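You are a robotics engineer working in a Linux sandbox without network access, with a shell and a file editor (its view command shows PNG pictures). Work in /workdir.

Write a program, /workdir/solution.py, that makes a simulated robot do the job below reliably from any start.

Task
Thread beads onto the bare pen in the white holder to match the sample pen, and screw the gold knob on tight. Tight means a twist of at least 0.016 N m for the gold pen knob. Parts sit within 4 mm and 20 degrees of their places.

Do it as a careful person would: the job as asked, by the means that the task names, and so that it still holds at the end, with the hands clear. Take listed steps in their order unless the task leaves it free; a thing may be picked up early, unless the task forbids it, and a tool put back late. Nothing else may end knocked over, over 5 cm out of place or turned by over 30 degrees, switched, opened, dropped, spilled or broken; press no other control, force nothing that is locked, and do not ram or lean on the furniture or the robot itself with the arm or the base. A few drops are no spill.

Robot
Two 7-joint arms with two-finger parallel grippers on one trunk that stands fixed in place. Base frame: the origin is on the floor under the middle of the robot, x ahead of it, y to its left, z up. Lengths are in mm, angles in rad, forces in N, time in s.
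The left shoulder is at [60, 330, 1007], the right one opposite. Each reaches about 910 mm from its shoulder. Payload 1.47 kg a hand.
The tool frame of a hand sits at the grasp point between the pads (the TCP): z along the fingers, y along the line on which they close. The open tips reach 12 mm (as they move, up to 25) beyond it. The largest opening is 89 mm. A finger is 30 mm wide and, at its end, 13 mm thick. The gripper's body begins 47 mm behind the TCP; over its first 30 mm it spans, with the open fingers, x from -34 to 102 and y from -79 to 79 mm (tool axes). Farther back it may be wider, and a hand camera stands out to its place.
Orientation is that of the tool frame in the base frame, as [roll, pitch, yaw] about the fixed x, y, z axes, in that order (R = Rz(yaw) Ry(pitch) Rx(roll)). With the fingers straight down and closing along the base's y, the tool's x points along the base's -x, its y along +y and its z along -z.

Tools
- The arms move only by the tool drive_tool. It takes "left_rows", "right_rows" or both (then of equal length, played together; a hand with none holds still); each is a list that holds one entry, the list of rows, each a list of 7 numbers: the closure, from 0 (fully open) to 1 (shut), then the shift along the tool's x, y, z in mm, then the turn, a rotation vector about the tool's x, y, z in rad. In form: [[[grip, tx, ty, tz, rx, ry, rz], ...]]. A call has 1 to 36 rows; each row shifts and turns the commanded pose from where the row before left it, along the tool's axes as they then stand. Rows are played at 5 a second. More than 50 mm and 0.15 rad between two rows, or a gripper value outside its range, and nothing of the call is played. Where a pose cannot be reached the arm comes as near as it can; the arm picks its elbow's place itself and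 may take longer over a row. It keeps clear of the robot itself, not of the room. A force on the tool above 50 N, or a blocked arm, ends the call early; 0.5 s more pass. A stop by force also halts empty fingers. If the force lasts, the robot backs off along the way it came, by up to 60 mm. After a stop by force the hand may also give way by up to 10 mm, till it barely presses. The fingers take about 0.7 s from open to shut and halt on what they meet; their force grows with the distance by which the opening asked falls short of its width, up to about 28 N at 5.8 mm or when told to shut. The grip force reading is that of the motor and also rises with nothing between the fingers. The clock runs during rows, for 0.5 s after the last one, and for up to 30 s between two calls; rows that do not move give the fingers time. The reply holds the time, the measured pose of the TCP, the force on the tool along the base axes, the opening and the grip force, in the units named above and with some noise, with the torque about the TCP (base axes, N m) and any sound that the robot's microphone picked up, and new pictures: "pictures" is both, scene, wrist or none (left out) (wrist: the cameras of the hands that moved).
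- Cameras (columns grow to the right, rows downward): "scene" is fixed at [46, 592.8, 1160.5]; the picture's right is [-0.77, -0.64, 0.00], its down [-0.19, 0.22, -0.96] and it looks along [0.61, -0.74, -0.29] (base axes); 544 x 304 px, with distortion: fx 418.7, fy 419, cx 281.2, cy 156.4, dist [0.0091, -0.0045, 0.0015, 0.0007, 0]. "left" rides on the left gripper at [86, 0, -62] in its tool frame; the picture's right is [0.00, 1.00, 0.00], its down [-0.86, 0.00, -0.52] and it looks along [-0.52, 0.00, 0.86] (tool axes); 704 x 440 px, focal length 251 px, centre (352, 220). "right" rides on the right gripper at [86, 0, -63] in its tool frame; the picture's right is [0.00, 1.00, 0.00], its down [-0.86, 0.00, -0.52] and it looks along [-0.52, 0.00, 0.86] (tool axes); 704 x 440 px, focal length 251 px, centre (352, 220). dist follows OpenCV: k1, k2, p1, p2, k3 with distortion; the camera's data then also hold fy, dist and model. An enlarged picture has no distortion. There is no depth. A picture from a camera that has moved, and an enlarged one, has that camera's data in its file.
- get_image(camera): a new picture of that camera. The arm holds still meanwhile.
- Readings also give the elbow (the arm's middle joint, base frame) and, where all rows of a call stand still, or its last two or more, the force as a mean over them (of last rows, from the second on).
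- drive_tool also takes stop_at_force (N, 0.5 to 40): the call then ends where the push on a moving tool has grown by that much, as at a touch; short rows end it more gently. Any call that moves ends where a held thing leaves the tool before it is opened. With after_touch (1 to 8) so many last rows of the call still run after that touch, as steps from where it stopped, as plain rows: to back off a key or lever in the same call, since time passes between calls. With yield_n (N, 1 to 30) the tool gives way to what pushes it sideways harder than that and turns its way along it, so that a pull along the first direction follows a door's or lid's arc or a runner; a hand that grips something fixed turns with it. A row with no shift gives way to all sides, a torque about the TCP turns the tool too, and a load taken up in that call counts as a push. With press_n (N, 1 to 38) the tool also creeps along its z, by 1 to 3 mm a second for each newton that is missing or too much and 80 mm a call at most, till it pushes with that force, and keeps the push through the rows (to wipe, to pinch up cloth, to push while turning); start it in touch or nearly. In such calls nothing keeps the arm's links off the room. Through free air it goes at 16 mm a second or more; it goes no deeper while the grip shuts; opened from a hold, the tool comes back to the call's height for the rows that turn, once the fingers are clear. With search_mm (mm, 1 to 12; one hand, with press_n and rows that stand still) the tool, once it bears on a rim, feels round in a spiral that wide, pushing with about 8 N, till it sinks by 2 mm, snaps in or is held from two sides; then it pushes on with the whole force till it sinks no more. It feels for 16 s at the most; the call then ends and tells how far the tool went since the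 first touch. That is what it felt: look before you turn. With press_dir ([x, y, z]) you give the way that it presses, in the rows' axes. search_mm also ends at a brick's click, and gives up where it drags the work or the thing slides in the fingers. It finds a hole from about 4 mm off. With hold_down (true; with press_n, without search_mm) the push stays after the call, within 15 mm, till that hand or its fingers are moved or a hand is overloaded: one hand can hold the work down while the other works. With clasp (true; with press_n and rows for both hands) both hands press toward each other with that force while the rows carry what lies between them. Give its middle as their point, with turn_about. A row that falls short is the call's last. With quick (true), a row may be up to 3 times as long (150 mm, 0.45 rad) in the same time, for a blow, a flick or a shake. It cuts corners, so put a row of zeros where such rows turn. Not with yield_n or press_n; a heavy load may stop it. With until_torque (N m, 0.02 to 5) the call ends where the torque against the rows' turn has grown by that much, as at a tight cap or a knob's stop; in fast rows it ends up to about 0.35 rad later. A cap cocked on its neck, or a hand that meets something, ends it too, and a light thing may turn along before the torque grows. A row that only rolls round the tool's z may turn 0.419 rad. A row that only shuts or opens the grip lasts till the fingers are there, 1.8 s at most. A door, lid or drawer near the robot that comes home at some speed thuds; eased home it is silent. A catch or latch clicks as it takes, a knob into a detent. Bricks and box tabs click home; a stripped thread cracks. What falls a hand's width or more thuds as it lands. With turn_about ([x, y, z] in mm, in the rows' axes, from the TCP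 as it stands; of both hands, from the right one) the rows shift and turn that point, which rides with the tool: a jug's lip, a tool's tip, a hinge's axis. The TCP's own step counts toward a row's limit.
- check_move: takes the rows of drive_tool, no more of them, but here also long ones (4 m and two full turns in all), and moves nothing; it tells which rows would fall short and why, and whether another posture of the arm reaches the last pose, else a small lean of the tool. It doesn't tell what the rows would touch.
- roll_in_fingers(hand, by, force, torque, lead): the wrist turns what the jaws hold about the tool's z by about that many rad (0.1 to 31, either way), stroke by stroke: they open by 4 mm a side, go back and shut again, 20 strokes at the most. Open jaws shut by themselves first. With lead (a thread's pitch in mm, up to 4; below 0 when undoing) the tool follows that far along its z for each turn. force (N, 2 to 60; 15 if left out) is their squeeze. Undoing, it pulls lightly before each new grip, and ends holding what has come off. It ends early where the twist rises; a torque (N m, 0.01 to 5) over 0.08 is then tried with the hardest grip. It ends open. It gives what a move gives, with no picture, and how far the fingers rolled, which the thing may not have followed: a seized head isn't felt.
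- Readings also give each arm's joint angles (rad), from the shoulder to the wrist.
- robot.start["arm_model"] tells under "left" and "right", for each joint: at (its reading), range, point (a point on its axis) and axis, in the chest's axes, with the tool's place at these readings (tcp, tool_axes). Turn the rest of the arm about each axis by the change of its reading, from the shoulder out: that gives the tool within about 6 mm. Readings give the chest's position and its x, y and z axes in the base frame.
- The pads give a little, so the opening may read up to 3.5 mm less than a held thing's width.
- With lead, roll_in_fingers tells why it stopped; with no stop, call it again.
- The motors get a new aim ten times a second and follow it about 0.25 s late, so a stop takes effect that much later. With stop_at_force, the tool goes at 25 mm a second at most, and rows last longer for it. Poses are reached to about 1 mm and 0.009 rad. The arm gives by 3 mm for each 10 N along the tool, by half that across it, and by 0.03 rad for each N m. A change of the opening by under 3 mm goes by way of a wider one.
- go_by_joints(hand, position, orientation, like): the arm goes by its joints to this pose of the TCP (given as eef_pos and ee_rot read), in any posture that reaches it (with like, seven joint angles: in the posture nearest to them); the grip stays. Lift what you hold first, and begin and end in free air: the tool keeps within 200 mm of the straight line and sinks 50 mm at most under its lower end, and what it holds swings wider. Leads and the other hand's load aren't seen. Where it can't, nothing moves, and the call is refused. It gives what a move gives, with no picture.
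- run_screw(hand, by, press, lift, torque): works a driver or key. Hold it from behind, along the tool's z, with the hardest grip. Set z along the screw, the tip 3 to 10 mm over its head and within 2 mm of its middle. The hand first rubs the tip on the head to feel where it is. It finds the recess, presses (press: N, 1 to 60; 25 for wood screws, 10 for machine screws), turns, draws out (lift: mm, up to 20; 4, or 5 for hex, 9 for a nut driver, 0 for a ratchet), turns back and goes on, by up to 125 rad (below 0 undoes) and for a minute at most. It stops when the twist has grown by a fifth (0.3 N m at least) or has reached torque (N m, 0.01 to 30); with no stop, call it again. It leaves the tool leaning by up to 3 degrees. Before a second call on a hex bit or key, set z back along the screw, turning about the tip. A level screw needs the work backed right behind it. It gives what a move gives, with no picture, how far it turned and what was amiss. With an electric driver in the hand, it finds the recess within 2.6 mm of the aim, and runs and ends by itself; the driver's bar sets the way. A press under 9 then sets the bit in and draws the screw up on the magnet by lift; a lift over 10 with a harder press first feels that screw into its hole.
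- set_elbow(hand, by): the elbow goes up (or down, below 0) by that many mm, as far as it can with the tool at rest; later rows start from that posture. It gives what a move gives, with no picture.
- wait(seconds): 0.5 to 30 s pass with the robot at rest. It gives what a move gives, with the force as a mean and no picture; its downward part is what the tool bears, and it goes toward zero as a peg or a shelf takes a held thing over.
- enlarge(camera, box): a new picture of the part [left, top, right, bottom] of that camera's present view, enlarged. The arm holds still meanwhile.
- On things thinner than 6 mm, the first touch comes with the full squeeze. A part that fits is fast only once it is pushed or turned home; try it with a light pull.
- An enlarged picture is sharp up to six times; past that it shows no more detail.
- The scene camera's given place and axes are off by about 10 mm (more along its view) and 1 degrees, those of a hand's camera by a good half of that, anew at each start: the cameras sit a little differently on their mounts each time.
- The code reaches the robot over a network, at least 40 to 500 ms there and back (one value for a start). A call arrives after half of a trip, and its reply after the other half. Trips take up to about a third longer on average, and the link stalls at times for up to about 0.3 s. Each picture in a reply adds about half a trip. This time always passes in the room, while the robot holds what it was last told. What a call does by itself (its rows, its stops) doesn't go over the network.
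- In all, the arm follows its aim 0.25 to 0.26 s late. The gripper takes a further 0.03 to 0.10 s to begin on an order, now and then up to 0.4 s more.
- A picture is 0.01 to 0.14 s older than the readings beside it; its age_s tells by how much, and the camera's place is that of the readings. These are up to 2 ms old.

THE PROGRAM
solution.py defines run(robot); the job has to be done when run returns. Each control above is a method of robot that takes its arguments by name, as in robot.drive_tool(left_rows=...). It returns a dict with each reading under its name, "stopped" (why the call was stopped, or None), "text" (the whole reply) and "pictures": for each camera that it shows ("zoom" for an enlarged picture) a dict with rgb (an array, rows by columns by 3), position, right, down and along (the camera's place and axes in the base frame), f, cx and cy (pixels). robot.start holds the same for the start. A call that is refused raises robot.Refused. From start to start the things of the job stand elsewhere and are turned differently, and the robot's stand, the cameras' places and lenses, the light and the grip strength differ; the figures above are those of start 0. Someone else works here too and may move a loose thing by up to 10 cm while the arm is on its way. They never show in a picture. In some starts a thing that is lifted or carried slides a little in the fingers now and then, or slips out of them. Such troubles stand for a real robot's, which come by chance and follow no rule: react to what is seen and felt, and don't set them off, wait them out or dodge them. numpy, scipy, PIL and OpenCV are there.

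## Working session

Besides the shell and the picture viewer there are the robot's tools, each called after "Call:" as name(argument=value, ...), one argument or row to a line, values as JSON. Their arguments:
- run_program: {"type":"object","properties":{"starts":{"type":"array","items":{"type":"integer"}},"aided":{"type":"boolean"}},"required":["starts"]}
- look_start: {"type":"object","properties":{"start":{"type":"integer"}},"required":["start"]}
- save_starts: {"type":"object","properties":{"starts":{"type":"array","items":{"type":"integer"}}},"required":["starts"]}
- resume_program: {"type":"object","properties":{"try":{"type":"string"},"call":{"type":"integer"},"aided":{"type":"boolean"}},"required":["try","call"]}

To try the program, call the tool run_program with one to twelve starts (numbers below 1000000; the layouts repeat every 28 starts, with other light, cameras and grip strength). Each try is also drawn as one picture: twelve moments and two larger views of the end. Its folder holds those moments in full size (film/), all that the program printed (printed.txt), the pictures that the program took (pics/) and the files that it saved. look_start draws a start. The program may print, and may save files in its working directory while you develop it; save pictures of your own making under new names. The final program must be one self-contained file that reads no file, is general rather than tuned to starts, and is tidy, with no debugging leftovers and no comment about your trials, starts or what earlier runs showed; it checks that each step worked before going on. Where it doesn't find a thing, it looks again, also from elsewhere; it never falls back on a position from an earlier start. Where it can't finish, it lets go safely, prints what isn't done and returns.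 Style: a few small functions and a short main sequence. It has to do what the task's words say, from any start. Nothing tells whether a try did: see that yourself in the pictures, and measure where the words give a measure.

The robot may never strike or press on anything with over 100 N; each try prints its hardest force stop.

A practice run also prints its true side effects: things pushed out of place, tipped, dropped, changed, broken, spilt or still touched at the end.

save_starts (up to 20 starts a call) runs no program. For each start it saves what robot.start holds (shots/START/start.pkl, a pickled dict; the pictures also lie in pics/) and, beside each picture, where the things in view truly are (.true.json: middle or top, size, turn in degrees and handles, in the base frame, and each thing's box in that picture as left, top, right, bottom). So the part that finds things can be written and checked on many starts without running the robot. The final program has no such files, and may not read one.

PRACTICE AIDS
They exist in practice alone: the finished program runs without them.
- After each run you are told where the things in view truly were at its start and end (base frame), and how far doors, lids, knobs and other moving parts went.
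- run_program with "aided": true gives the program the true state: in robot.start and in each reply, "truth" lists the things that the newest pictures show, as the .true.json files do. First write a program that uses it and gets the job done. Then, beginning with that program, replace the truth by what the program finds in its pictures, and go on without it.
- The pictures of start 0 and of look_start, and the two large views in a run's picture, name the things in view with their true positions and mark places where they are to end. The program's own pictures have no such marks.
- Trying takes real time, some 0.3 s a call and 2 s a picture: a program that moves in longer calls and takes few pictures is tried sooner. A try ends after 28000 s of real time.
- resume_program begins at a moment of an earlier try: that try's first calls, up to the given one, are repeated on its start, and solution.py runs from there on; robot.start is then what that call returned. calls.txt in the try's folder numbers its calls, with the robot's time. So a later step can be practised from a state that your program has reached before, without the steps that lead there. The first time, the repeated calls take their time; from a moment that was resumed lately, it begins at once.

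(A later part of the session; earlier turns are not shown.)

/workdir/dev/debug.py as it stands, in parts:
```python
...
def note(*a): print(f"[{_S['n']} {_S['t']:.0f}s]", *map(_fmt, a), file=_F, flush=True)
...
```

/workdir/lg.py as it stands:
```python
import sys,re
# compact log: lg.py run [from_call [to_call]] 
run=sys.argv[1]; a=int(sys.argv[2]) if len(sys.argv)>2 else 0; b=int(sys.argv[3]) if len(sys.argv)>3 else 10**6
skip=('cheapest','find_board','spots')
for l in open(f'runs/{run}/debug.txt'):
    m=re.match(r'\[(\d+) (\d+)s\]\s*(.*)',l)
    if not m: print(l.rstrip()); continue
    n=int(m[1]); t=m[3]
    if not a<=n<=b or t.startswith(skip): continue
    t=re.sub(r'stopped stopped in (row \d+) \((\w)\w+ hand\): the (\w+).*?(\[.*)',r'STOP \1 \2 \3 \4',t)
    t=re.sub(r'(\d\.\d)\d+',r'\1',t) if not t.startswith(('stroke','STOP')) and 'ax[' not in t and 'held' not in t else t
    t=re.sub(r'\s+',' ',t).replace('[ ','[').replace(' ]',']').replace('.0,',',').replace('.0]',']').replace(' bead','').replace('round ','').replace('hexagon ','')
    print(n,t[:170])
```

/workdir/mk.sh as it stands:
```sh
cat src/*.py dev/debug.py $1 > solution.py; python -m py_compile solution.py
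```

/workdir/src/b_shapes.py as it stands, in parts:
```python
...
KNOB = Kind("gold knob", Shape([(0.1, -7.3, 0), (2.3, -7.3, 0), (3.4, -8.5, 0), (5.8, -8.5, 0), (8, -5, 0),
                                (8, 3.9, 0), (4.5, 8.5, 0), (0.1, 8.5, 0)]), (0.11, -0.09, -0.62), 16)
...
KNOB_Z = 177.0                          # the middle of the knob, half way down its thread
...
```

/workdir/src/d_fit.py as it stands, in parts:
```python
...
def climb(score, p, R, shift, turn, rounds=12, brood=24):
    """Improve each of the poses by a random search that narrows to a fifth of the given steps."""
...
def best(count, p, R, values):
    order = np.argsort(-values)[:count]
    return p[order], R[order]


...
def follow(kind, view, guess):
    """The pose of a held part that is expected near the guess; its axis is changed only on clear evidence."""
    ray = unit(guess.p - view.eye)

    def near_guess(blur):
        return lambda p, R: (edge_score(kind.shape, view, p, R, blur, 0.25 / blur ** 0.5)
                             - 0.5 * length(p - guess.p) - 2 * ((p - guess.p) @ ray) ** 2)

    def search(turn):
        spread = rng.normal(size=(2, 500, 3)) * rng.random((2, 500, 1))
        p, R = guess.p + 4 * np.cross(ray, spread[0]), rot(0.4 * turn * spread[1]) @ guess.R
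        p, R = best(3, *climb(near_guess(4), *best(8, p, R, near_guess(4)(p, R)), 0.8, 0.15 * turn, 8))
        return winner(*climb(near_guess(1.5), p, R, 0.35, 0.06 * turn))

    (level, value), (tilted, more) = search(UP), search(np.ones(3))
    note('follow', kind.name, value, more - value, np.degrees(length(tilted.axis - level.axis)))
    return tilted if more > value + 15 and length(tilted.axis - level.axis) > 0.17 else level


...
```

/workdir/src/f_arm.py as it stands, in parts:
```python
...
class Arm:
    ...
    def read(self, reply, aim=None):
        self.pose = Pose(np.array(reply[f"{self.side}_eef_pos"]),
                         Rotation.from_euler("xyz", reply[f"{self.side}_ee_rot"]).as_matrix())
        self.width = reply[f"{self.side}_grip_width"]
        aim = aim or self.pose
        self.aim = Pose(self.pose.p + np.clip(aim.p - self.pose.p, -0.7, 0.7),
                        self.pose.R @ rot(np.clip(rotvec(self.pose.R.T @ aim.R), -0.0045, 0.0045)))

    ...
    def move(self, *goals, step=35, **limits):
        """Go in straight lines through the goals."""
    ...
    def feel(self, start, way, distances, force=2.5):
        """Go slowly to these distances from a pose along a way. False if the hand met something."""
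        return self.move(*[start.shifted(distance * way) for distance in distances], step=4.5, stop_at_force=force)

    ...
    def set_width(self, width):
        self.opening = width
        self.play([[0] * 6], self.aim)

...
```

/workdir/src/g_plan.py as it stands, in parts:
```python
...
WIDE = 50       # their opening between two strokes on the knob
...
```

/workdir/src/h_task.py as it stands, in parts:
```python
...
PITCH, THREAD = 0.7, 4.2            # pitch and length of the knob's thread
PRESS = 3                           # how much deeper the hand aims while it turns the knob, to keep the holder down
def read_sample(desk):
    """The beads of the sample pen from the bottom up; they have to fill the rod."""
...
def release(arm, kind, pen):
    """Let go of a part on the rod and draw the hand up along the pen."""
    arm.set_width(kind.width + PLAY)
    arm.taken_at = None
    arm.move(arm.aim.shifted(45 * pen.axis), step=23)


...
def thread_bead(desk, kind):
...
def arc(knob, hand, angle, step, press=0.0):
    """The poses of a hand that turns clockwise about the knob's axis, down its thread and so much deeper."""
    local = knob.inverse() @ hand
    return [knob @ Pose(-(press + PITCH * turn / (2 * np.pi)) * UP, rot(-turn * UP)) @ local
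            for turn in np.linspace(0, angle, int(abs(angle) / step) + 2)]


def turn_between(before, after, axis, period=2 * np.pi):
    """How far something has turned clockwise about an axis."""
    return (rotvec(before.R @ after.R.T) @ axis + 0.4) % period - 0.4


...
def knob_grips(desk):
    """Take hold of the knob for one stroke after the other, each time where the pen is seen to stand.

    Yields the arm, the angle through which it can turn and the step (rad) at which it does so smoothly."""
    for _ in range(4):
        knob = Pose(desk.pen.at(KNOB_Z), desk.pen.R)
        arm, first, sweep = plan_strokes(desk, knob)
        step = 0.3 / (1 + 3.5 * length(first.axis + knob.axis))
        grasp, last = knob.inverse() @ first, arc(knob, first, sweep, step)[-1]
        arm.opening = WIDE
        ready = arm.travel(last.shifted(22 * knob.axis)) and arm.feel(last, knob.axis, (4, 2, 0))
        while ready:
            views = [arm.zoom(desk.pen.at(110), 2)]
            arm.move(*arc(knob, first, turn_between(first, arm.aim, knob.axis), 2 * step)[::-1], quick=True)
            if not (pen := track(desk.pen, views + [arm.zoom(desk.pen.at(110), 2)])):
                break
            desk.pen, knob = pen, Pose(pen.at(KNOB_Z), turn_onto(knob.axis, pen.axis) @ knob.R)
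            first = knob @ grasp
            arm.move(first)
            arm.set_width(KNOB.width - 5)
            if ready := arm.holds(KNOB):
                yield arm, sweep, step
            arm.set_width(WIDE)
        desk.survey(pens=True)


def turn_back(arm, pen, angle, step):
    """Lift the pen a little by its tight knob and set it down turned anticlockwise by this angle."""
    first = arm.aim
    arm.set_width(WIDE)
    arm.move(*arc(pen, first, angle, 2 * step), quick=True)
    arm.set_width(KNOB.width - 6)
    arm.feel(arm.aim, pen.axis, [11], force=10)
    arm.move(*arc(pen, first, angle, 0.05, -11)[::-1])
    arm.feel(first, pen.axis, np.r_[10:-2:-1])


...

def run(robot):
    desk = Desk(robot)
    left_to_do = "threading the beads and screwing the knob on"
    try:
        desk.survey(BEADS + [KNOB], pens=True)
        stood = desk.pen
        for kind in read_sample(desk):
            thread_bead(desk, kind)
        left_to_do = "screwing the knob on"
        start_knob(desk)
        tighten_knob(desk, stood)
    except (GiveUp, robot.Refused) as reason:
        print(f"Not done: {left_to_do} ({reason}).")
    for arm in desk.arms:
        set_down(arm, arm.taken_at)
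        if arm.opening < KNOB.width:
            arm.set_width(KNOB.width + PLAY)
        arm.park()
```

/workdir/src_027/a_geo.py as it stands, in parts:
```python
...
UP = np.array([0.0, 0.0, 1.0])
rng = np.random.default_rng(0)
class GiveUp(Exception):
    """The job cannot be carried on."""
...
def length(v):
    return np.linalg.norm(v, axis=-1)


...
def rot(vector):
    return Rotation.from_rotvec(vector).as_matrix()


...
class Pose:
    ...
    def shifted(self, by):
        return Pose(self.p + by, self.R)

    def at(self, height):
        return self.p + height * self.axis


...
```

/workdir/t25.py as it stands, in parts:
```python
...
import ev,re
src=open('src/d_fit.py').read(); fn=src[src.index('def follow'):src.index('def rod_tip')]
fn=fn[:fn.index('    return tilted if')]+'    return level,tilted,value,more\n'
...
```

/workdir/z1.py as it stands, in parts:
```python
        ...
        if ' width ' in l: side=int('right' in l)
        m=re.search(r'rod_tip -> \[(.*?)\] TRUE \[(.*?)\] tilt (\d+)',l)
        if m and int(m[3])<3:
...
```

```bash
cd /workdir && python - <<'E'
f='src/d_fit.py'; s=open(f).read()
s=s.replace("spread = rng.normal(size=(2, 500, 3)) * rng.random((2, 500, 1))","spread = rng.normal(size=(2, 1200, 3)) * rng.random((2, 1200, 1))")
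s=s.replace("p, R = best(3, *climb(near_guess(4), *best(8, p, R, near_guess(4)(p, R)), 0.8, 0.15 * turn, 8))","p, R = best(4, *climb(near_guess(4), *best(12, p, R, near_guess(4)(p, R)), 0.8, 0.15 * turn, 8))")
s=s.replace("return tilted if more > value + 15 and length","return tilted if more > min(value + 15, 2.3 * value + 1) and length")
open(f,'w').write(s)
E
sh mk.sh; for s in 66 58 75 67; do echo == $s; python lg.py 031_start$s | grep -e REFUSED -e posture -e SURVEY -e thud -e None -e 'stroke ' -e strokes -e caught | cut -c1-120 | awk '/stroke turned/{n++; if($6>0.1||$6<-0.1||$12=="False")print; next}{print}'; done
```

```text
== 66
0 SURVEY {'pens': True}
147 text ['heard: thud']
155 locate -> None 
155 SURVEY {}
208 posture left [-0.6 0.7 1.0 1.7 0.8 0.5 -1.6] z 992.7
262 posture right [0.3 0.3 0.5 2.1 -1.5 0.7 2.1] z 834.8
265 posture right [0.3 0.5 0.5 2.1 -1.7 0.8 2.3] z 779.3
344 caught True -0.5
347 strokes 28.68 left 1.57 60.00
356 posture left [1.2 1.1 -1.2 1.2 0.4 0.6 0.8] z 943.1
518 stroke turned 0.41 along -0.01 to_go -0.42 askew -0.04 free False firm 1
519 posture left [1.2 1.0 -1.0 1.4 0.5 0.3 0.4] z 942.8
524 posture left [1.2 1.2 -1.2 1.2 0.4 0.6 0.8] z 943.2
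526 posture left [1.2 1.0 -1.0 1.4 0.5 0.3 0.4] z 943.1
531 posture left [1.2 1.2 -1.2 1.2 0.5 0.6 0.7] z 942.8
531 stroke turned 0.25 along -0.00 to_go -0.92 askew -0.03 free False firm 1
532 posture left [1.2 1.1 -1.1 1.4 0.5 0.4 0.5] z 942.5
537 posture left [1.2 1.2 -1.2 1.2 0.4 0.7 0.8] z 943.0
538 stroke turned 0.17 along -0.00 to_go -1.09 askew -0.04 free False firm 2
541 posture left [1.1 1.1 -1.2 1.0 0.4 0.8 0.7] z 1024.6
== 58
0 SURVEY {'pens': True}
264 REFUSED go_by_joints it found no way there; nothing moved {'hand': 'right', 'position': [426.2, -109.6, 1025.8], 'or
292 caught True 0.1
295 strokes 10.37 right 4.19 0.00
389 stroke turned 0.58 along 0.02 to_go -1.96 askew -0.01 free False firm 1
403 stroke turned 0.27 along 0.03 to_go -2.39 askew 0.08 free False firm 1
410 stroke turned 0.02 along -0.00 to_go -2.41 askew 0.08 free False firm 2
== 75
0 SURVEY {'pens': True}
81 locate -> None 
86 locate -> None 
86 SURVEY {}
337 caught True 1.0
340 strokes 29.09 left 1.57 60.00
349 posture left [1.2 1.4 -1.4 1.2 0.8 0.5 0.7] z 947.6
512 posture left [1.1 1.2 -1.1 1.3 1.0 0.1 0] z 947.0
516 posture left [1.1 1.4 -1.5 1.1 0.8 0.6 0.7] z 947.3
525 posture left [1.1 1.2 -1.0 1.3 1.0 0.1 -0] z 947.5
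530 posture left [1.1 1.4 -1.5 1.0 0.8 0.6 0.7] z 947.3
531 stroke turned 0.39 along 0.05 to_go -0.99 askew 0.42 free False firm 1
538 stroke turned 0.08 along 0.05 to_go -1.02 askew 0.47 free False firm 2
550 stroke turned 0.00 along 0.02 to_go -1.02 askew -0.08 free False firm 0
557 stroke turned 0.04 along 0.04 to_go -1.02 askew -0.05 free False firm 1
564 stroke turned 0.05 along 0.02 to_go -1.05 askew -0.02 free False firm 2
== 67
0 SURVEY {'pens': True}
117 locate -> None 
122 locate -> None 
122 SURVEY {}
344 caught True 0.3
347 strokes 9.32 right 4.19 0.00
433 stroke turned 0.64 along 0.03 to_go -1.30 askew 0.12 free False firm 1
440 stroke turned 0.17 along 0.01 to_go -1.46 askew 0.13 free False firm 2
```

```bash
cd /workdir && python - <<'E'
import glob,re,numpy as np
for f in sorted(glob.glob('runs/027_*/debug.txt')+glob.glob('runs/031_*/debug.txt')):
    o=[];k=None;last=None;tilt=None;tot=0
    for l in open(f):
        if m:=re.search(r'strokes \S+ \w+ (\S+) (\S+)',l): tilt=m[2]
        if m:=re.search(r'track knob .* yaw (\S+) err \S+ kyaw (\S+)',l): k=float(m[1])-float(m[2])
        if m:=re.search(r'stroke turned (\S+) along (\S+) to_go (\S+) askew (\S+) free (\w+) firm (\d)',l):
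            d='' if k is None or last is None else '(%.2f)'%np.radians((k-last+30)%360-30)
            last=k
            if float(m[3])<0.1: o.append('%.2f%s%s'%(float(m[1])-float(m[2]),d,'' if m[5]=='True' else '!')+('a' if float(m[2])>.1 else '')); tg=m[3]
    if o: print(f[5:-10],tilt,' '.join(o[1:]),'to_go',tg)
E
```

```text
027_start0 0.00 0.71(0.63) 0.40(0.14)! 0.02(0.00)! to_go -1.72
027_start14 0.00 0.70(0.66) 0.68(0.68) 0.29(0.09)! 0.02(0.02)! to_go -1.62
027_start15 0.00 0.71(0.66) 0.70(0.72) 0.68(0.12) 0.04(-0.02)! 0.01(0.00)! to_go -2.12
027_start20 30.00 0.70(0.68) 0.66(0.58)! 0.03(0.00)! to_go -1.40
027_start22 50.00 0.56(0.56)! 0.18(0.12)! to_go -1.24
027_start24 25.00 0.71(0.66) 0.69(0.66) 0.12(0.09)! 0.03(-0.02)! to_go -1.54
027_start27 0.00 0.70(0.72) 0.70(0.73) 0.45(0.21)! 0.12(0.00)! to_go -1.97
027_start4 25.00 0.68(0.70) 0.57(0.38)! 0.07(0.00)! -0.01(0.00)! 0.03(0.00)! 0.02(0.00)! to_go -1.34
027_start5 50.00 0.69(0.70) 0.54(0.51)! 0.01(0.00)! to_go -1.25
031_start57 0.00 0.69 0.69 0.37! 0.24 0.66 0.02! 0.02! to_go -2.69
031_start58 0.00 0.69 0.71 0.56! 0.19 0.24! 0.02! to_go -2.41
031_start59 0.00 0.68 0.68! 0.02! to_go -1.40
031_start64 0.00 0.69 0.70 0.11! 0.02! to_go -1.52
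031_start66 60.00 0.42! 0.25 0.25! 0.17! to_go -1.09
031_start67 0.00 0.69 0.61! 0.16! to_go -1.46
031_start72 20.00 0.71 0.63 0.06! 0.05!a 0.03! -0.02! 0.07! to_go -1.47
031_start73 40.00 0.71 0.68 0.08! 0.02! to_go -1.46
031_start74 0.00 0.67 0.67! 0.27! 0.22! to_go -1.83
031_start75 60.00 0.66 0.34! 0.03! -0.02! 0.00! 0.03! to_go -1.05
```

```bash
cd /workdir && for s in 031_start72 031_start75 027_start27; do echo == $s; grep -e 'rod_tip ->' -e 'track ->' -e 'track knob' -e 'stroke turned' runs/$s/debug.txt | sed -E 's/\[([0-9]+) [0-9]+s\] +/\1 /; s/ax\[.*//; s/ err.*//; s/to_go.*//; s/([0-9]\.[0-9])[0-9]/\1/g; s/ +/ /g; s/stroke turned/T/; s/track (->|knob)/@/;s/rod_tip ->/R/;s/TRUE.*//' | tr '\n' ';' | cut -c1-2600; echo; done
```

```text
== 031_start72
60 R [681.9 60.7 929.2 ] ;91 R [681.7 60.3 929.6] ;122 R [681.9 60.5 929.7] ;153 R [682.3 60.4 929.9] ;184 R [682.2 60.6 929.7] ;215 R [681.9 60.4 929.0] ;246 R [682.4 60.6 927.3] ;277 R [682.0 60.2 929.0] ;295 @ [682.5 61.4 760.5] ;297 T 0.0 along -0.0 ;302 @ [682.9 61.2 760.4] ;304 T 2.2 along 0.0 ;309 @ [683.3 61.4 759.7] ;311 T 2.2 along 0.0 ;316 @ [683.6 61.7 759.4] ;318 T 2.2 along 0.0 ;323 @ [683.7 61.8 758.8] ;325 T 2.2 along 0.0 ;330 @ [683.5 62.0 759. ] ;332 T 2.2 along 0.0 ;337 @ [684.3 62.5 758.5] ;339 T 2.2 along 0.0 ;344 @ [685.3 62.6 758.8] ;346 T 2.2 along 0.0 ;351 @ [685.8 63.3 758.3] ;353 T 2.2 along 0.0 ;358 @ [687.0 63.2 758.2] ;360 T 2.2 along 0.0 ;365 @ [687.9 63.6 758.2] ;367 T 2.2 along 0.0 ;372 @ [688.8 64.4 756.9] ;374 T 2.2 along 0.0 ;379 @ [689.4 64.6 756.7] ;381 T 2.2 along 0.0 ;386 @ [689.8 64.4 757.3] ;388 T 2.2 along 0.0 ;393 @ [690.9 65.2 756.4 ] ;395 T 2.2 along 0.0 ;400 @ [691.7 64.1 756.9] ;402 T 2.2 along -0.0 ;407 @ [691.6 65.1 755.5] ;409 T 2.2 along 0.0 ;414 @ [691.8 64.1 755.5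] ;416 T 0.7 along -0.0 ;421 @ [694.0 63.9 755.5] ;423 T 0.7 along 0.0 ;428 @ [695.5 64.2 755.5] ;430 T 0.0 along 0.0 ;435 @ [699.0 64.6 755.5] ;437 T 0.1 along 0.1 ;447 @ [699.8 64.4 755.5] ;449 T 0.0 along -0.0 ;454 @ [701.1 65.4 755.5] ;456 T 0.0 along 0.0 ;461 @ [703.8 65.4 755.5] ;463 T 0.1 along 0.0 ;

== 031_start75
60 R [791.6 22.4 929.7] ;140 R [791.4 22.1 929.1] ;171 R [791.2 22.2 929.1] ;204 R [792.3 24.5 930.6] ;237 R [791.4 22.1 929.5 ] ;268 R [791.2 22.0 928.9 ] ;299 R [791.4 21.8 929.6] ;330 R [791.4 22.2 929.4] ;348 @ [791.1 22.2 757.4] ;350 T 0.0 along 0.0 ;355 @ [791.8 21.9 757.4] ;357 T 1.5 along 0.0 ;362 @ [792.0 21.8 757.4] ;363 T 1.5 along 0.0 ;368 @ [792.2 21.4 757.4] ;370 T 1.5 along 0.0 ;375 @ [791.4 18.7 757.4] ;377 T 1.5 along 0.0 ;382 @ [789.9 16.7 757.4] ;384 T 1.5 along -0.0 ;389 @ [790.5 16.2 757.4] ;391 T 1.5 along 0.0 ;396 @ [791.3 15.7 757.4] ;398 T 1.5 along 0.0 ;403 @ [790.9 14.4 757.4] ;405 T 1.5 along 0.0 ;410 @ [790.3 14.1 757.4] ;412 T 1.5 along -0.0 ;417 @ [790.4 13.3 757.4] ;419 T 1.5 along 0.0 ;424 @ [791.2 12.6 757.4] ;426 T 1.5 along 0.0 ;431 @ [791.5 11.7 757.4] ;433 T 1.5 along 0.0 ;438 @ [790.6 10.9 757.4] ;440 T 1.5 along -0.0 ;445 @ [790.6 9.4 757.4] ;447 T 1.5 along 0.0 ;452 @ [791.4 9.1 757.4] ;454 T 1.5 along 0.0 ;459 @ [791.9 8.6 757.4] ;461 T 1.5 along 0.0 ;466 @ [792.3 8.0 757.4] ;468 T 1.5 along 0.0 ;473 @ [792.5 7.8 757.4] ;475 T 1.5 along 0.0 ;480 @ [793.0 7.2 757.4] ;482 T 1.5 along 0.0 ;487 @ [793.5 6.9 757.4] ;489 T 1.5 along 0.0 ;494 @ [793.5 5.9 757.4] ;496 T 1.5 along 0.0 ;501 @ [794.5 5.8 757.4] ;503 T 1.5 along 0.0 ;508 @ [794.7 3.5 757.4] ;510 T 1.5 along 0.0 ;515 @ [795.0 3.3 757.4] ;517 T 0.3 along 0.0 ;522 @ [796.5 2.5 757.4] ;524 T 0.7 along 0.0 ;529 @ [798.2 0.3 757.4] ;531 T 0.3 along 0.0 ;536 @ [800.2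 0.6 757.4] ;538 T 0.0 along 0.0 ;548 @ [799.9 0.8 757.4] ;550 T 0.0 along 0.0 ;555 @ [800.9 0.4 757.4] ;557 T 0.0 along 0.0 ;562 @ [802.0 -0.1 757.4] ;564 T 0.0 along 0.0 ;

== 027_start27
58 R [ 490.6 -293.1 926.1] ;89 R [ 490.7 -292.2 926.5] ;120 R [ 491.2 -292.7 926.1] ;152 R [ 491.9 -292.7 926.3] ;184 R [ 491.8 -292.5 926.2] ;215 R [ 492.3 -292.8 926.4] ;246 R [ 492.8 -293.3 924.9] ;277 R [ 493.3 -293.4 926.7] ;295 @ [ 494.8 -297.9 932.7];297 T 0.0 along -0.0 ;302 @ [ 494.8 -298.1 932.5];304 T 4.0 along 0.0 ;309 @ [ 495.8 -298.2 932.1];311 T 4.0 along -0.0 ;316 @ [ 496.6 -301.5 931.5];318 T 4.0 along -0.0 ;323 @ [ 498.4 -303.5 931. ];325 T 4.0 along -0.0 ;330 @ [ 498.3 -305.6 930.4];332 T 4.0 along -0.0 ;337 @ [ 499. -309. 929.9];339 T 4.0 along 0.0 ;344 @ [ 498.2 -311.8 929.3];346 T 4.0 along 0.0 ;351 @ [ 498.7 -311.5 928.7];353 T 4.0 along -0.0 ;358 @ [ 496.2 -306.2 924.9];360 T 3.8 along -0.0 ;365 @ [ 496.7 -306.6 924.6];367 T 0.7 along 0.0 ;372 @ [ 497. -306.6 924.2];374 T 0.7 along 0.0 ;379 @ [ 496.9 -303.6 924.2];381 T 0.5 along 0.0 ;386 @ [ 497. -303.7 924.2];388 T 0.1 along 0.0 ;
```

```bash
cd /workdir && python - <<'E'
f='src/h_task.py'; s=open(f).read()
old=s[s.index('def turn_back('):s.index('def run(robot)')]
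new='''def put_back(arm, pen, angle, step, shift):
    """Lift the pen a little by its tight knob and set it down shifted, and turned anticlockwise by this angle."""
    first = arm.aim
    arm.set_width(WIDE)
    arm.move(*arc(pen, first, angle, 2 * step), quick=True)
    arm.set_width(KNOB.width - 6)
    arm.feel(arm.aim, pen.axis, [11], force=10)
    arm.move(*arc(pen, first, angle, 0.05, -11)[::-1], first.shifted(11 * pen.axis + shift), step=4)
    arm.feel(first.shifted(shift), pen.axis, np.r_[10:-2:-1])
    return Pose(pen.p + shift, pen.R @ rot(angle * UP))


def tighten_knob(desk, stood):
    """Turn the knob down its thread, then gently on until it keeps stopping the hand or taking the holder along.

    The holder is left about as it stood."""
    to_go, askew, firm = 2 * np.pi * THREAD / PITCH - 1.5, 0.0, 0
    before, turned, gentle, free = stood, 0.0, False, True
    for arm, sweep, step in islice(knob_grips(desk), 80):
        pen, hand = desk.pen, arm.aim
        along, shift = turn_between(before, pen, pen.axis, np.pi / 2), (stood.p - pen.p) * (1 - UP)
        to_go, askew = to_go - max(turned - along, 0), askew + along
        firm = firm + 1 if gentle and (not free or along > 0.6 * turned) else 0
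        tight = firm >= (2 if turned - along < 0.1 else 4)
        note('stroke', 'turned', turned, 'along', along, 'to_go', to_go, 'askew', askew, 'free', free, 'firm', firm, 'shift', length(shift))
        if tight and askew < 0.3 and length(shift) < 35:
            return release(arm, KNOB, pen)
        if tight:
            angle = np.clip(askew + 0.1, 0, sweep)
            desk.pen = before = put_back(arm, pen, angle, step, shift * (length(shift) > 25))
            askew, turned, gentle = askew - angle, 0.0, False
            continue
        gentle = to_go < 0.2
        angle, step = (min(sweep, 0.3 if firm else 0.7), 0.03) if gentle else (min(sweep, to_go), step)
        way = arc(pen, hand, angle, step, PRESS)
        free = arm.move(*way, way[-1].shifted(PRESS * pen.axis), quick=not gentle, until_torque=0.05 if gentle else 0.2)
        before, turned = pen, turn_between(hand, arm.pose, pen.axis)
    raise GiveUp("the knob did not come tight")


'''
s=s.replace(old,new)
s=s.replace('''                yield arm, sweep, step
            arm.set_width(WIDE)
''','''                yield arm, sweep, step
            arm.set_width(WIDE)
            knob = Pose(desk.pen.at(KNOB_Z), knob.R)
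            first = knob @ grasp
''')
s=s.replace('''        stood = desk.pen
        for kind in read_sample(desk):
            thread_bead(desk, kind)
        left_to_do = "screwing the knob on"
''','''        for kind in read_sample(desk):
            thread_bead(desk, kind)
        left_to_do, stood = "screwing the knob on", desk.pen
''')
open(f,'w').write(s)
E
sh mk.sh
```

```text
(no output)
```

Call:
run_program(
  starts=[93,105,79,81,82,68,69,62,63,83,71,80],
)

```text
start 93: the program ran to its end; ended at 301 s after 203 calls; force stops 0; side effects: none; picture: runs/032_start93/film.png
truly, at the start (base frame, mm): bare pen stand middle [649.0, -44.0, 844.0], turned 176.0 degrees; blue hexagon bead middle [785.0, -36.0, 763.0], turned -159.0 degrees; white round bead middle [629.0, 45.0, 764.0], turned 142.0 degrees; purple flower bead middle [705.0, 302.0, 754.0], turned 84.0 degrees; green cube bead middle [762.0, 270.0, 756.0], turned 54.0 degrees; red barrel bead middle [628.0, 188.0, 764.0], turned 22.0 degrees; yellow star bead middle [733.0, -179.0, 754.0], turned 22.0 degrees; pink round bead middle [648.0, 290.0, 757.0], turned -118.0 degrees; gold pen knob middle [783.0, 58.0, 766.0], turned 94.0 degrees; black round bead middle [651.0, 138.0, 765.0], turned -67.0 degrees; finished sample pen middle [762.0, -95.0, 849.0], turned -90.0 degrees; orange cube bead middle [712.0, 88.0, 764.0], turned 25.0 degrees; cream bead board middle [710.0, 35.0, 754.0], turned -90.0 degrees
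truly, at the end (base frame, mm): bare pen stand middle [649.0, -44.0, 844.0], turned 176.0 degrees; blue hexagon bead middle [649.0, -44.0, 847.0], turned -161.0 degrees; white round bead middle [649.0, -44.0, 859.0], turned 123.0 degrees; purple flower bead middle [648.0, -43.0, 869.0], turned 68.0 degrees; green cube bead middle [909.0, 185.0, 756.0], turned -67.0 degrees; red barrel bead middle [628.0, 188.0, 764.0], turned 22.0 degrees; yellow star bead middle [733.0, -179.0, 754.0], turned 22.0 degrees; pink round bead middle [648.0, 290.0, 757.0], turned -118.0 degrees; gold pen knob middle [783.0, 58.0, 766.0], turned 94.0 degrees
truly, parts that move: top left drawer slides from 0 (shut) to 360 (open) mm: 0 at the start, 0 to 0 on the way, 0 at the end; middle left drawer slides from 0 (shut) to 360 (open) mm: 0 at the start, 0 to 0 on the way, 0 at the end
Not done: threading the beads and screwing the knob on (no hand can reach the green cube bead).

start 105: the program ran to its end; ended at 930 s after 594 calls; force stops 0; side effects: none; picture: runs/032_start105/film.png
truly, at the start (base frame, mm): bare pen stand middle [813.0, 21.0, 844.0], turned 158.0 degrees; blue hexagon bead middle [637.0, -31.0, 763.0], turned 85.0 degrees; white round bead middle [661.0, -163.0, 756.0], turned -173.0 degrees; purple flower bead middle [603.0, 238.0, 754.0], turned 153.0 degrees; green cube bead middle [715.0, 267.0, 756.0], turned 92.0 degrees; red barrel bead middle [698.0, 15.0, 764.0], turned -105.0 degrees; yellow star bead middle [600.0, 20.0, 754.0], turned 49.0 degrees; pink round bead middle [763.0, 184.0, 765.0], turned -152.0 degrees; gold pen knob middle [638.0, 15.0, 766.0], turned -106.0 degrees; black round bead middle [651.0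, 138.0, 765.0], turned -67.0 degrees; orange cube bead middle [712.0, 88.0, 764.0], turned 25.0 degrees; cream bead board middle [710.0, 35.0, 754.0], turned -90.0 degrees
truly, at the end (base frame, mm): bare pen stand middle [805.0, 21.0, 844.0], turned 150.0 degrees; blue hexagon bead middle [805.0, 22.0, 847.0], turned 123.0 degrees; white round bead middle [805.0, 22.0, 859.0], turned 26.0 degrees; purple flower bead middle [805.0, 22.0, 869.0], turned -177.0 degrees; green cube bead middle [805.0, 22.0, 880.0], turned 169.0 degrees; red barrel bead middle [805.0, 22.0, 893.0], turned -40.0 degrees; yellow star bead middle [805.0, 21.0, 904.0], turned -26.0 degrees; pink round bead middle [805.0, 21.0, 915.0], turned 152.0 degrees; gold pen knob middle [805.0, 21.0, 932.0], turned -153.0 degrees
truly, parts that move: top left drawer slides from 0 (shut) to 360 (open) mm: 0 at the start, 0 to 0 on the way, 0 at the end; middle left drawer slides from 0 (shut) to 360 (open) mm: 0 at the start, 0 to 0 on the way, 0 at the end

start 79: the program ran to its end; ended at 837 s after 460 calls; force stops 0; side effects: none; picture: runs/032_start79/film.png
truly, at the start (base frame, mm): bare pen stand middle [622.0, -3.0, 844.0], turned -12.0 degrees; blue hexagon bead middle [537.0, 21.0, 763.0], turned 159.0 degrees; white round bead middle [436.0, -8.0, 756.0], turned -92.0 degrees; purple flower bead middle [516.0, 205.0, 762.0], turned -84.0 degrees; green cube bead middle [458.0, 249.0, 756.0], turned 160.0 degrees; red barrel bead middle [490.0, -16.0, 764.0], turned -118.0 degrees; yellow star bead middle [500.0, -173.0, 754.0], turned -56.0 degrees; pink round bead middle [581.0, 275.0, 757.0], turned -20.0 degrees; gold pen knob middle [673.0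, 65.0, 766.0], turned -155.0 degrees; black round bead middle [519.0, 145.0, 765.0], turned -70.0 degrees; orange cube bead middle [577.0, 92.0, 764.0], turned 22.0 degrees; finished sample pen middle [618.0, -93.0, 849.0], turned -93.0 degrees; cream bead board middle [573.0, 40.0, 754.0], turned -93.0 degrees
truly, at the end (base frame, mm): bare pen stand middle [622.0, -2.0, 844.0], turned -19.0 degrees; blue hexagon bead middle [622.0, -2.0, 847.0], turned 169.0 degrees; white round bead middle [622.0, -2.0, 859.0], turned -87.0 degrees; purple flower bead middle [622.0, -2.0, 869.0], turned -136.0 degrees; green cube bead middle [622.0, -2.0, 880.0], turned 151.0 degrees; red barrel bead middle [622.0, -2.0, 893.0], turned -126.0 degrees; yellow star bead middle [621.0, -3.0, 904.0], turned -55.0 degrees; pink round bead middle [622.0, -2.0, 915.0], turned -67.0 degrees; gold pen knob middle [622.0, -2.0, 932.0], turned -140.0 degrees
truly, parts that move: top left drawer slides from 0 (shut) to 360 (open) mm: 0 at the start, 0 to 0 on the way, 0 at the end; middle left drawer slides from 0 (shut) to 360 (open) mm: 0 at the start, 0 to 0 on the way, 0 at the end

start 81: the program ran to its end; ended at 716 s after 428 calls; force stops 0; side effects: none; picture: runs/032_start81/film.png
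truly, at the start (base frame, mm): bare pen stand middle [552.0, -236.0, 844.0], turned -69.0 degrees; blue hexagon bead middle [528.0, -137.0, 763.0], turned 140.0 degrees; white round bead middle [692.0, -79.0, 764.0], turned 107.0 degrees; purple flower bead middle [583.0, 110.0, 759.0], turned 130.0 degrees; green cube bead middle [560.0, 195.0, 756.0], turned 100.0 degrees; red barrel bead middle [608.0, -57.0, 764.0], turned -116.0 degrees; yellow star bead middle [497.0, -143.0, 758.0], turned 6.0 degrees; pink round bead middle [555.0, 74.0, 765.0], turned -34.0 degrees; gold pen knob middle [530.0, -75.0, 766.0], turned 38.0 degrees; black round bead middle [565.0, 32.0, 765.0], turned -73.0 degrees; finished sample pen middle [652.0, -210.0, 849.0], turned -96.0 degrees; orange cube bead middle [620.0, -24.0, 764.0], turned 19.0 degrees; cream bead board middle [613.0, -76.0, 754.0], turned -96.0 degrees
truly, at the end (base frame, mm): bare pen stand middle [554.0, -234.0, 844.0], turned -70.0 degrees; blue hexagon bead middle [554.0, -234.0, 847.0], turned 100.0 degrees; white round bead middle [554.0, -234.0, 859.0], turned 120.0 degrees; purple flower bead middle [555.0, -234.0, 869.0], turned 8.0 degrees; green cube bead middle [555.0, -234.0, 880.0], turned 104.0 degrees; red barrel bead middle [555.0, -234.0, 893.0], turned -138.0 degrees; yellow star bead middle [555.0, -233.0, 904.0], turned 127.0 degrees; pink round bead middle [554.0, -234.0, 915.0], turned -80.0 degrees; gold pen knob middle [554.0, -234.0, 932.0], turned 26.0 degrees
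truly, parts that move: top left drawer slides from 0 (shut) to 360 (open) mm: 0 at the start, 0 to 0 on the way, 0 at the end; middle left drawer slides from 0 (shut) to 360 (open) mm: 0 at the start, 0 to 0 on the way, 0 at the end

start 82: the program ran to its end; ended at 768 s after 469 calls; force stops 0; side effects: none; picture: runs/032_start82/film.png
truly, at the start (base frame, mm): bare pen stand middle [513.0, -164.0, 844.0], turned 95.0 degrees; blue hexagon bead middle [669.0, -123.0, 763.0], turned -9.0 degrees; white round bead middle [697.0, -20.0, 764.0], turned 166.0 degrees; purple flower bead middle [520.0, 166.0, 754.0], turned 6.0 degrees; green cube bead middle [624.0, 146.0, 756.0], turned 56.0 degrees; red barrel bead middle [593.0, 6.0, 764.0], turned -169.0 degrees; yellow star bead middle [611.0, -69.0, 762.0], turned -89.0 degrees; pink round bead middle [572.0, 185.0, 757.0], turned 100.0 degrees; gold pen knob middle [599.0, -154.0, 766.0], turned -94.0 degrees; finished sample pen middle [651.0, -210.0, 849.0], turned -93.0 degrees; cream bead board middle [606.0, -77.0, 754.0], turned -93.0 degrees; black round bead middle [553.0, 28.0, 765.0], turned -70.0 degrees; orange cube bead middle [611.0, -25.0, 764.0], turned 22.0 degrees
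truly, at the end (base frame, mm): bare pen stand middle [517.0, -161.0, 844.0], turned 82.0 degrees; blue hexagon bead middle [516.0, -161.0, 847.0], turned -15.0 degrees; white round bead middle [517.0, -161.0, 859.0], turned 150.0 degrees; purple flower bead middle [517.0, -161.0, 869.0], turned -26.0 degrees; green cube bead middle [517.0, -161.0, 880.0], turned 27.0 degrees; red barrel bead middle [517.0, -161.0, 893.0], turned -175.0 degrees; yellow star bead middle [516.0, -161.0, 904.0], turned -101.0 degrees; pink round bead middle [517.0, -161.0, 915.0], turned 53.0 degrees; gold pen knob middle [517.0, -161.0, 932.0], turned -63.0 degrees
truly, parts that move: top left drawer slides from 0 (shut) to 360 (open) mm: 0 at the start, 0 to 0 on the way, 0 at the end; middle left drawer slides from 0 (shut) to 360 (open) mm: 0 at the start, 0 to 0 on the way, 0 at the end

start 68: the program ran to its end; ended at 792 s after 461 calls; force stops 0; side effects: none; picture: runs/032_start68/film.png
truly, at the start (base frame, mm): bare pen stand middle [615.0, -85.0, 844.0], turned 130.0 degrees; blue hexagon bead middle [577.0, -4.0, 763.0], turned 141.0 degrees; white round bead middle [759.0, 16.0, 764.0], turned -135.0 degrees; purple flower bead middle [569.0, 168.0, 754.0], turned -164.0 degrees; green cube bead middle [650.0, 72.0, 764.0], turned -144.0 degrees; red barrel bead middle [648.0, 28.0, 764.0], turned 145.0 degrees; yellow star bead middle [568.0, -203.0, 762.0], turned 96.0 degrees; pink round bead middle [696.0, 201.0, 757.0], turned -170.0 degrees; gold pen knob middle [731.0, -101.0, 766.0], turned 14.0 degrees; black round bead middle [601.0, 38.0, 765.0], turned -67.0 degrees; finished sample pen middle [712.0, -195.0, 849.0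], turned -90.0 degrees; orange cube bead middle [662.0, -12.0, 764.0], turned 25.0 degrees; cream bead board middle [660.0, -65.0, 754.0], turned -90.0 degrees
truly, at the end (base frame, mm): bare pen stand middle [616.0, -86.0, 844.0], turned 131.0 degrees; blue hexagon bead middle [616.0, -87.0, 847.0], turned 100.0 degrees; white round bead middle [616.0, -87.0, 859.0], turned -163.0 degrees; purple flower bead middle [616.0, -86.0, 869.0], turned 170.0 degrees; green cube bead middle [616.0, -87.0, 880.0], turned -124.0 degrees; red barrel bead middle [616.0, -86.0, 893.0], turned 128.0 degrees; yellow star bead middle [616.0, -85.0, 904.0], turned 171.0 degrees; pink round bead middle [616.0, -86.0, 915.0], turned 166.0 degrees; gold pen knob middle [616.0, -86.0, 932.0], turned 9.0 degrees
truly, parts that move: top left drawer slides from 0 (shut) to 360 (open) mm: 0 at the start, 0 to 0 on the way, 0 at the end

start 69: the program ran to its end; ended at 751 s after 461 calls; force stops 0; side effects: none; picture: runs/032_start69/film.png
truly, at the start (base frame, mm): bare pen stand middle [576.0, -164.0, 844.0], turned -93.0 degrees; blue hexagon bead middle [500.0, 41.0, 763.0], turned -92.0 degrees; white round bead middle [617.0, -73.0, 764.0], turned 91.0 degrees; purple flower bead middle [595.0, 30.0, 762.0], turned 45.0 degrees; green cube bead middle [567.0, 82.0, 756.0], turned 172.0 degrees; red barrel bead middle [649.0, -106.0, 764.0], turned -127.0 degrees; yellow star bead middle [450.0, -249.0, 760.0], turned 89.0 degrees; pink round bead middle [483.0, 113.0, 757.0], turned 48.0 degrees; gold pen knob middle [648.0, -140.0, 766.0], turned 179.0 degrees; black round bead middle [507.0, -21.0, 765.0], turned -70.0 degrees;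 finished sample pen middle [607.0, -259.0, 849.0], turned -93.0 degrees; orange cube bead middle [566.0, -74.0, 764.0], turned 22.0 degrees; cream bead board middle [561.0, -126.0, 754.0], turned -93.0 degrees; swatch card middle [750.0, 123.0, 751.0], turned -86.0 degrees
truly, at the end (base frame, mm): bare pen stand middle [575.0, -160.0, 844.0], turned -96.0 degrees; blue hexagon bead middle [576.0, -160.0, 847.0], turned -136.0 degrees; white round bead middle [575.0, -160.0, 859.0], turned 81.0 degrees; purple flower bead middle [575.0, -159.0, 869.0], turned -12.0 degrees; green cube bead middle [575.0, -159.0, 880.0], turned 101.0 degrees; red barrel bead middle [575.0, -159.0, 893.0], turned -85.0 degrees; yellow star bead middle [575.0, -159.0, 904.0], turned -154.0 degrees; pink round bead middle [575.0, -160.0, 915.0], turned 12.0 degrees; gold pen knob middle [575.0, -160.0, 932.0], turned -154.0 degrees; finished sample pen middle [607.0, -259.0, 849.0], turned -93.0 degrees
truly, parts that move: top left drawer slides from 0 (shut) to 360 (open) mm: 0 at the start, 0 to 0 on the way, 0 at the end; middle left drawer slides from 0 (shut) to 360 (open) mm: 0 at the start, 0 to 0 on the way, 0 at the end

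start 62: the program ran to its end; ended at 804 s after 436 calls; force stops 0; side effects: none; picture: runs/032_start62/film.png
truly, at the start (base frame, mm): bare pen stand middle [676.0, 7.0, 844.0], turned -84.0 degrees; blue hexagon bead middle [604.0, -39.0, 763.0], turned 30.0 degrees; white round bead middle [578.0, -136.0, 764.0], turned -52.0 degrees; purple flower bead middle [649.0, 261.0, 754.0], turned 133.0 degrees; green cube bead middle [618.0, 200.0, 764.0], turned 27.0 degrees; red barrel bead middle [603.0, 145.0, 764.0], turned 129.0 degrees; yellow star bead middle [598.0, 24.0, 762.0], turned 163.0 degrees; pink round bead middle [531.0, 218.0, 758.0], turned 108.0 degrees; gold pen knob middle [563.0, 46.0, 766.0], turned -3.0 degrees; black round bead middle [568.0, 137.0, 765.0], turned -67.0 degrees; finished sample pen middle [678.0, -96.0, 849.0], turned -90.0 degrees; orange cube bead middle [629.0, 87.0, 764.0], turned 25.0 degrees; cream bead board middle [627.0, 34.0, 754.0], turned -90.0 degrees
truly, at the end (base frame, mm): bare pen stand middle [664.0, 29.0, 844.0], turned -92.0 degrees; blue hexagon bead middle [664.0, 30.0, 847.0], turned -6.0 degrees; white round bead middle [664.0, 29.0, 859.0], turned -58.0 degrees; purple flower bead middle [664.0, 29.0, 869.0], turned 111.0 degrees; green cube bead middle [664.0, 29.0, 880.0], turned -39.0 degrees; red barrel bead middle [664.0, 29.0, 893.0], turned 106.0 degrees; yellow star bead middle [665.0, 30.0, 904.0], turned 162.0 degrees; pink round bead middle [664.0, 29.0, 915.0], turned 13.0 degrees; gold pen knob middle [664.0, 29.0, 932.0], turned 0.0 degrees
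truly, parts that move: top left drawer slides from 0 (shut) to 360 (open) mm: 0 at the start, 0 to 0 on the way, 0 at the end

start 63: the program ran to its end; ended at 796 s after 420 calls; force stops 0; side effects: none; picture: runs/032_start63/film.png
truly, at the start (base frame, mm): bare pen stand middle [647.0, -53.0, 844.0], turned 77.0 degrees; blue hexagon bead middle [546.0, -26.0, 763.0], turned 77.0 degrees; white round bead middle [729.0, -1.0, 756.0], turned 157.0 degrees; purple flower bead middle [684.0, 122.0, 762.0], turned -161.0 degrees; green cube bead middle [606.0, 154.0, 764.0], turned 74.0 degrees; red barrel bead middle [531.0, -163.0, 764.0], turned 6.0 degrees; yellow star bead middle [713.0, 47.0, 761.0], turned -74.0 degrees; pink round bead middle [540.0, 201.0, 757.0], turned -24.0 degrees; gold pen knob middle [566.0, -158.0, 766.0], turned -15.0 degrees; black round bead middle [551.0, 88.0, 765.0], turned -67.0 degrees; orange cube bead middle [612.0, 38.0, 764.0], turned 25.0 degrees; cream bead board middle [610.0, -15.0, 754.0], turned -90.0 degrees; finished sample pen middle [662.0, -145.0, 849.0], turned -90.0 degrees; swatch card middle [800.0, 223.0, 751.0], turned -86.0 degrees
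truly, at the end (base frame, mm): bare pen stand middle [648.0, -52.0, 844.0], turned 73.0 degrees; blue hexagon bead middle [649.0, -52.0, 847.0], turned 51.0 degrees; white round bead middle [649.0, -51.0, 859.0], turned 135.0 degrees; purple flower bead middle [649.0, -52.0, 869.0], turned 167.0 degrees; green cube bead middle [648.0, -51.0, 880.0], turned 52.0 degrees; red barrel bead middle [648.0, -51.0, 893.0], turned 7.0 degrees; yellow star bead middle [648.0, -50.0, 904.0], turned -164.0 degrees; pink round bead middle [649.0, -51.0, 915.0], turned -73.0 degrees; gold pen knob middle [648.0, -52.0, 932.0], turned -30.0 degrees
truly, parts that move: top left drawer slides from 0 (shut) to 360 (open) mm: 0 at the start, 0 to 0 on the way, 0 at the end

start 83: the program ran to its end; ended at 1139 s after 691 calls; force stops 0; side effects: none; picture: runs/032_start83/film.png
truly, at the start (base frame, mm): bare pen stand middle [489.0, -276.0, 842.0], turned 103.0 degrees; blue hexagon bead middle [502.0, -32.0, 763.0], turned 23.0 degrees; white round bead middle [640.0, -141.0, 764.0], turned -128.0 degrees; purple flower bead middle [598.0, 200.0, 754.0], turned 137.0 degrees; green cube bead middle [599.0, 139.0, 756.0], turned 37.0 degrees; red barrel bead middle [486.0, -100.0, 764.0], turned 2.0 degrees; yellow star bead middle [632.0, -28.0, 762.0], turned -89.0 degrees; pink round bead middle [560.0, 133.0, 757.0], turned -178.0 degrees; gold pen knob middle [556.0, -64.0, 766.0], turned 158.0 degrees; black round bead middle [485.0, 21.0, 765.0], turned -64.0 degrees; finished sample pen middle [606.0, -206.0, 849.0], turned -87.0 degrees; orange cube bead middle [548.0, -26.0, 764.0], turned 28.0 degrees; cream bead board middle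 [548.0, -79.0, 754.0], turned -87.0 degrees
truly, at the end (base frame, mm): bare pen stand middle [497.0, -299.0, 839.0], turned 96.0 degrees; blue hexagon bead middle [498.0, -300.0, 843.0], turned -34.0 degrees; white round bead middle [498.0, -301.0, 854.0], turned 135.0 degrees; purple flower bead middle [498.0, -302.0, 864.0], turned 97.0 degrees; green cube bead middle [498.0, -304.0, 875.0], turned 14.0 degrees; red barrel bead middle [498.0, -305.0, 888.0], turned -14.0 degrees; yellow star bead middle [498.0, -306.0, 899.0], turned -122.0 degrees; pink round bead middle [499.0, -308.0, 910.0], turned 165.0 degrees; gold pen knob middle [498.0, -310.0, 927.0], turned 137.0 degrees
truly, parts that move: top left drawer slides from 0 (shut) to 360 (open) mm: 0 at the start, 0 to 0 on the way, 0 at the end
Not done: screwing the knob on (the knob did not come tight).

start 71: the program ran to its end; ended at 1062 s after 637 calls; force stops 0; side effects: none; picture: runs/032_start71/film.png
truly, at the start (base frame, mm): bare pen stand middle [609.0, -311.0, 836.0], turned 53.0 degrees; blue hexagon bead middle [642.0, -89.0, 763.0], turned -105.0 degrees; white round bead middle [508.0, -184.0, 757.0], turned 25.0 degrees; purple flower bead middle [658.0, 134.0, 754.0], turned 82.0 degrees; green cube bead middle [611.0, 99.0, 764.0], turned 128.0 degrees; red barrel bead middle [634.0, 41.0, 764.0], turned 98.0 degrees; yellow star bead middle [603.0, -138.0, 762.0], turned 97.0 degrees; pink round bead middle [522.0, 76.0, 765.0], turned -138.0 degrees; gold pen knob middle [489.0, 7.0, 759.0], turned 101.0 degrees; black round bead middle [557.0, 36.0, 765.0], turned -67.0 degrees; orange cube bead middle [617.0, -15.0, 764.0], turned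 25.0 degrees; cream bead board middle [615.0, -67.0, 754.0], turned -90.0 degrees; finished sample pen middle [667.0, -197.0, 849.0], turned -90.0 degrees
truly, at the end (base frame, mm): bare pen stand middle [608.0, -304.0, 836.0], turned 47.0 degrees; blue hexagon bead middle [608.0, -304.0, 839.0], turned -155.0 degrees; white round bead middle [608.0, -304.0, 851.0], turned 149.0 degrees; purple flower bead middle [608.0, -305.0, 861.0], turned 24.0 degrees; green cube bead middle [608.0, -305.0, 872.0], turned 100.0 degrees; red barrel bead middle [608.0, -304.0, 885.0], turned 168.0 degrees; yellow star bead middle [609.0, -305.0, 896.0], turned 68.0 degrees; pink round bead middle [607.0, -304.0, 907.0], turned 157.0 degrees; gold pen knob middle [608.0, -304.0, 924.0], turned 60.0 degrees
truly, parts that move: top left drawer slides from 0 (shut) to 360 (open) mm: 0 at the start, 0 to 0 on the way, 0 at the end

start 80: the program ran to its end; ended at 979 s after 548 calls; force stops 0; side effects: none; picture: runs/032_start80/film.png
truly, at the start (base frame, mm): bare pen stand middle [701.0, -89.0, 844.0], turned 168.0 degrees; blue hexagon bead middle [534.0, -131.0, 763.0], turned 75.0 degrees; white round bead middle [493.0, -123.0, 756.0], turned -176.0 degrees; purple flower bead middle [610.0, 237.0, 754.0], turned -115.0 degrees; green cube bead middle [607.0, 168.0, 756.0], turned 176.0 degrees; red barrel bead middle [685.0, 65.0, 764.0], turned -2.0 degrees; yellow star bead middle [655.0, -276.0, 754.0], turned 173.0 degrees; pink round bead middle [483.0, 101.0, 757.0], turned 102.0 degrees; gold pen knob middle [557.0, -279.0, 758.0], turned 30.0 degrees; black round bead middle [551.0, 38.0, 765.0], turned -67.0 degrees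; finished sample pen middle [662.0, -195.0, 849.0], turned -90.0 degrees; orange cube bead middle [612.0, -12.0, 764.0], turned 25.0 degrees; cream bead board middle [610.0, -65.0, 754.0], turned -90.0 degrees
truly, at the end (base frame, mm): bare pen stand middle [700.0, -86.0, 844.0], turned 165.0 degrees; blue hexagon bead middle [700.0, -86.0, 847.0], turned 44.0 degrees; white round bead middle [701.0, -86.0, 859.0], turned -166.0 degrees; purple flower bead middle [701.0, -86.0, 869.0], turned -128.0 degrees; green cube bead middle [701.0, -86.0, 880.0], turned 98.0 degrees; red barrel bead middle [701.0, -86.0, 893.0], turned -16.0 degrees; yellow star bead middle [701.0, -86.0, 904.0], turned 146.0 degrees; pink round bead middle [701.0, -86.0, 915.0], turned 135.0 degrees; gold pen knob middle [700.0, -86.0, 932.0], turned 148.0 degrees
truly, parts that move: top left drawer slides from 0 (shut) to 360 (open) mm: 0 at the start, 0 to 0 on the way, 0 at the end; middle left drawer slides from 0 (shut) to 360 (open) mm: 0 at the start, 0 to 0 on the way, 0 at the end
```

```bash
cd /workdir; python lg.py 032_start93 130 | cut -c1-150; sed -n 146,152p runs/032_start93/calls.txt; for r in runs/032_*; do echo $r R$(grep -c REFUSED $r/debug.txt) P$(grep -c posture $r/debug.txt) T$(grep -c thud $r/debug.txt) S$(grep -c SURVEY $r/debug.txt) O$(grep -c ' OFF' $r/debug.txt); done
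```

```text
131 depth 24.2 24.0
138 beads_on -> blu whi pur 
143 locate green cube 9.6 0.8 3.9
143 locate -> [762.92 269.55 755.68] ax[0.02 -0.01 -1.] 
143 at_rest -> [762.52 269.55 756.5] ax[0. -0. -1.] 
143 plan green cube 0 cost 6.26 tilt 25.00 hold 4.00 held [-11. -0. 20.73] roll -0.64
148 locate green cube 7.4 0.8 3.2
148 locate -> [762.2 269.04 756.22] ax[0. -0.03 -1.] 
148 at_rest -> [762.26 269. 756.5] ax[0. -0. -1.] 
148 plan green cube 0 cost 6.26 tilt 25.00 hold 4.00 held [-11. 0. 20.73] roll -0.64
151 width left 8 -> 13.2 14.5 [0.5 -0.5 0.4] at [763.2 268.2 780.1]
152 STOP row 8 l held [0.4 -0.7 0.9] [0.03 0.01 0.]
152 text ['heard: thud']
160 locate green cube 0.1 0.1 0.0
160 locate -> None 
160 SURVEY {}
199 locate green cube 8.7 0.9 4.1
199 locate -> [906.57 183.85 761.47] ax[0.94 0.33 0.05] 
199 at_rest -> [908.94 183.87 756.76] ax[0.94 0.33 0.] 
199 plan green cube 0 cost inf tilt 35.00 hold -31.51 held [-12.4 0. 56.51] roll 0.36
203 END
146 220.7 s wait
147 222.7 s drive_tool
148 222.8 s enlarge
149 225.0 s drive_tool
150 227.4 s drive_tool
151 228.5 s drive_tool
152 230.9 s drive_tool
runs/032_start105 R0 P4 T0 S2 O0
runs/032_start62 R0 P0 T0 S1 O0
runs/032_start63 R1 P3 T0 S1 O0
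runs/032_start68 R0 P0 T0 S2 O0
runs/032_start69 R0 P0 T0 S2 O0
runs/032_start71 R0 P2 T3 S4 O0
runs/032_start79 R0 P0 T0 S2 O0
runs/032_start80 R1 P0 T2 S2 O0
runs/032_start81 R0 P0 T0 S1 O0
runs/032_start82 R0 P0 T0 S1 O0
runs/032_start83 R0 P1 T0 S6 O0
runs/032_start93 R0 P1 T1 S2 O0
```

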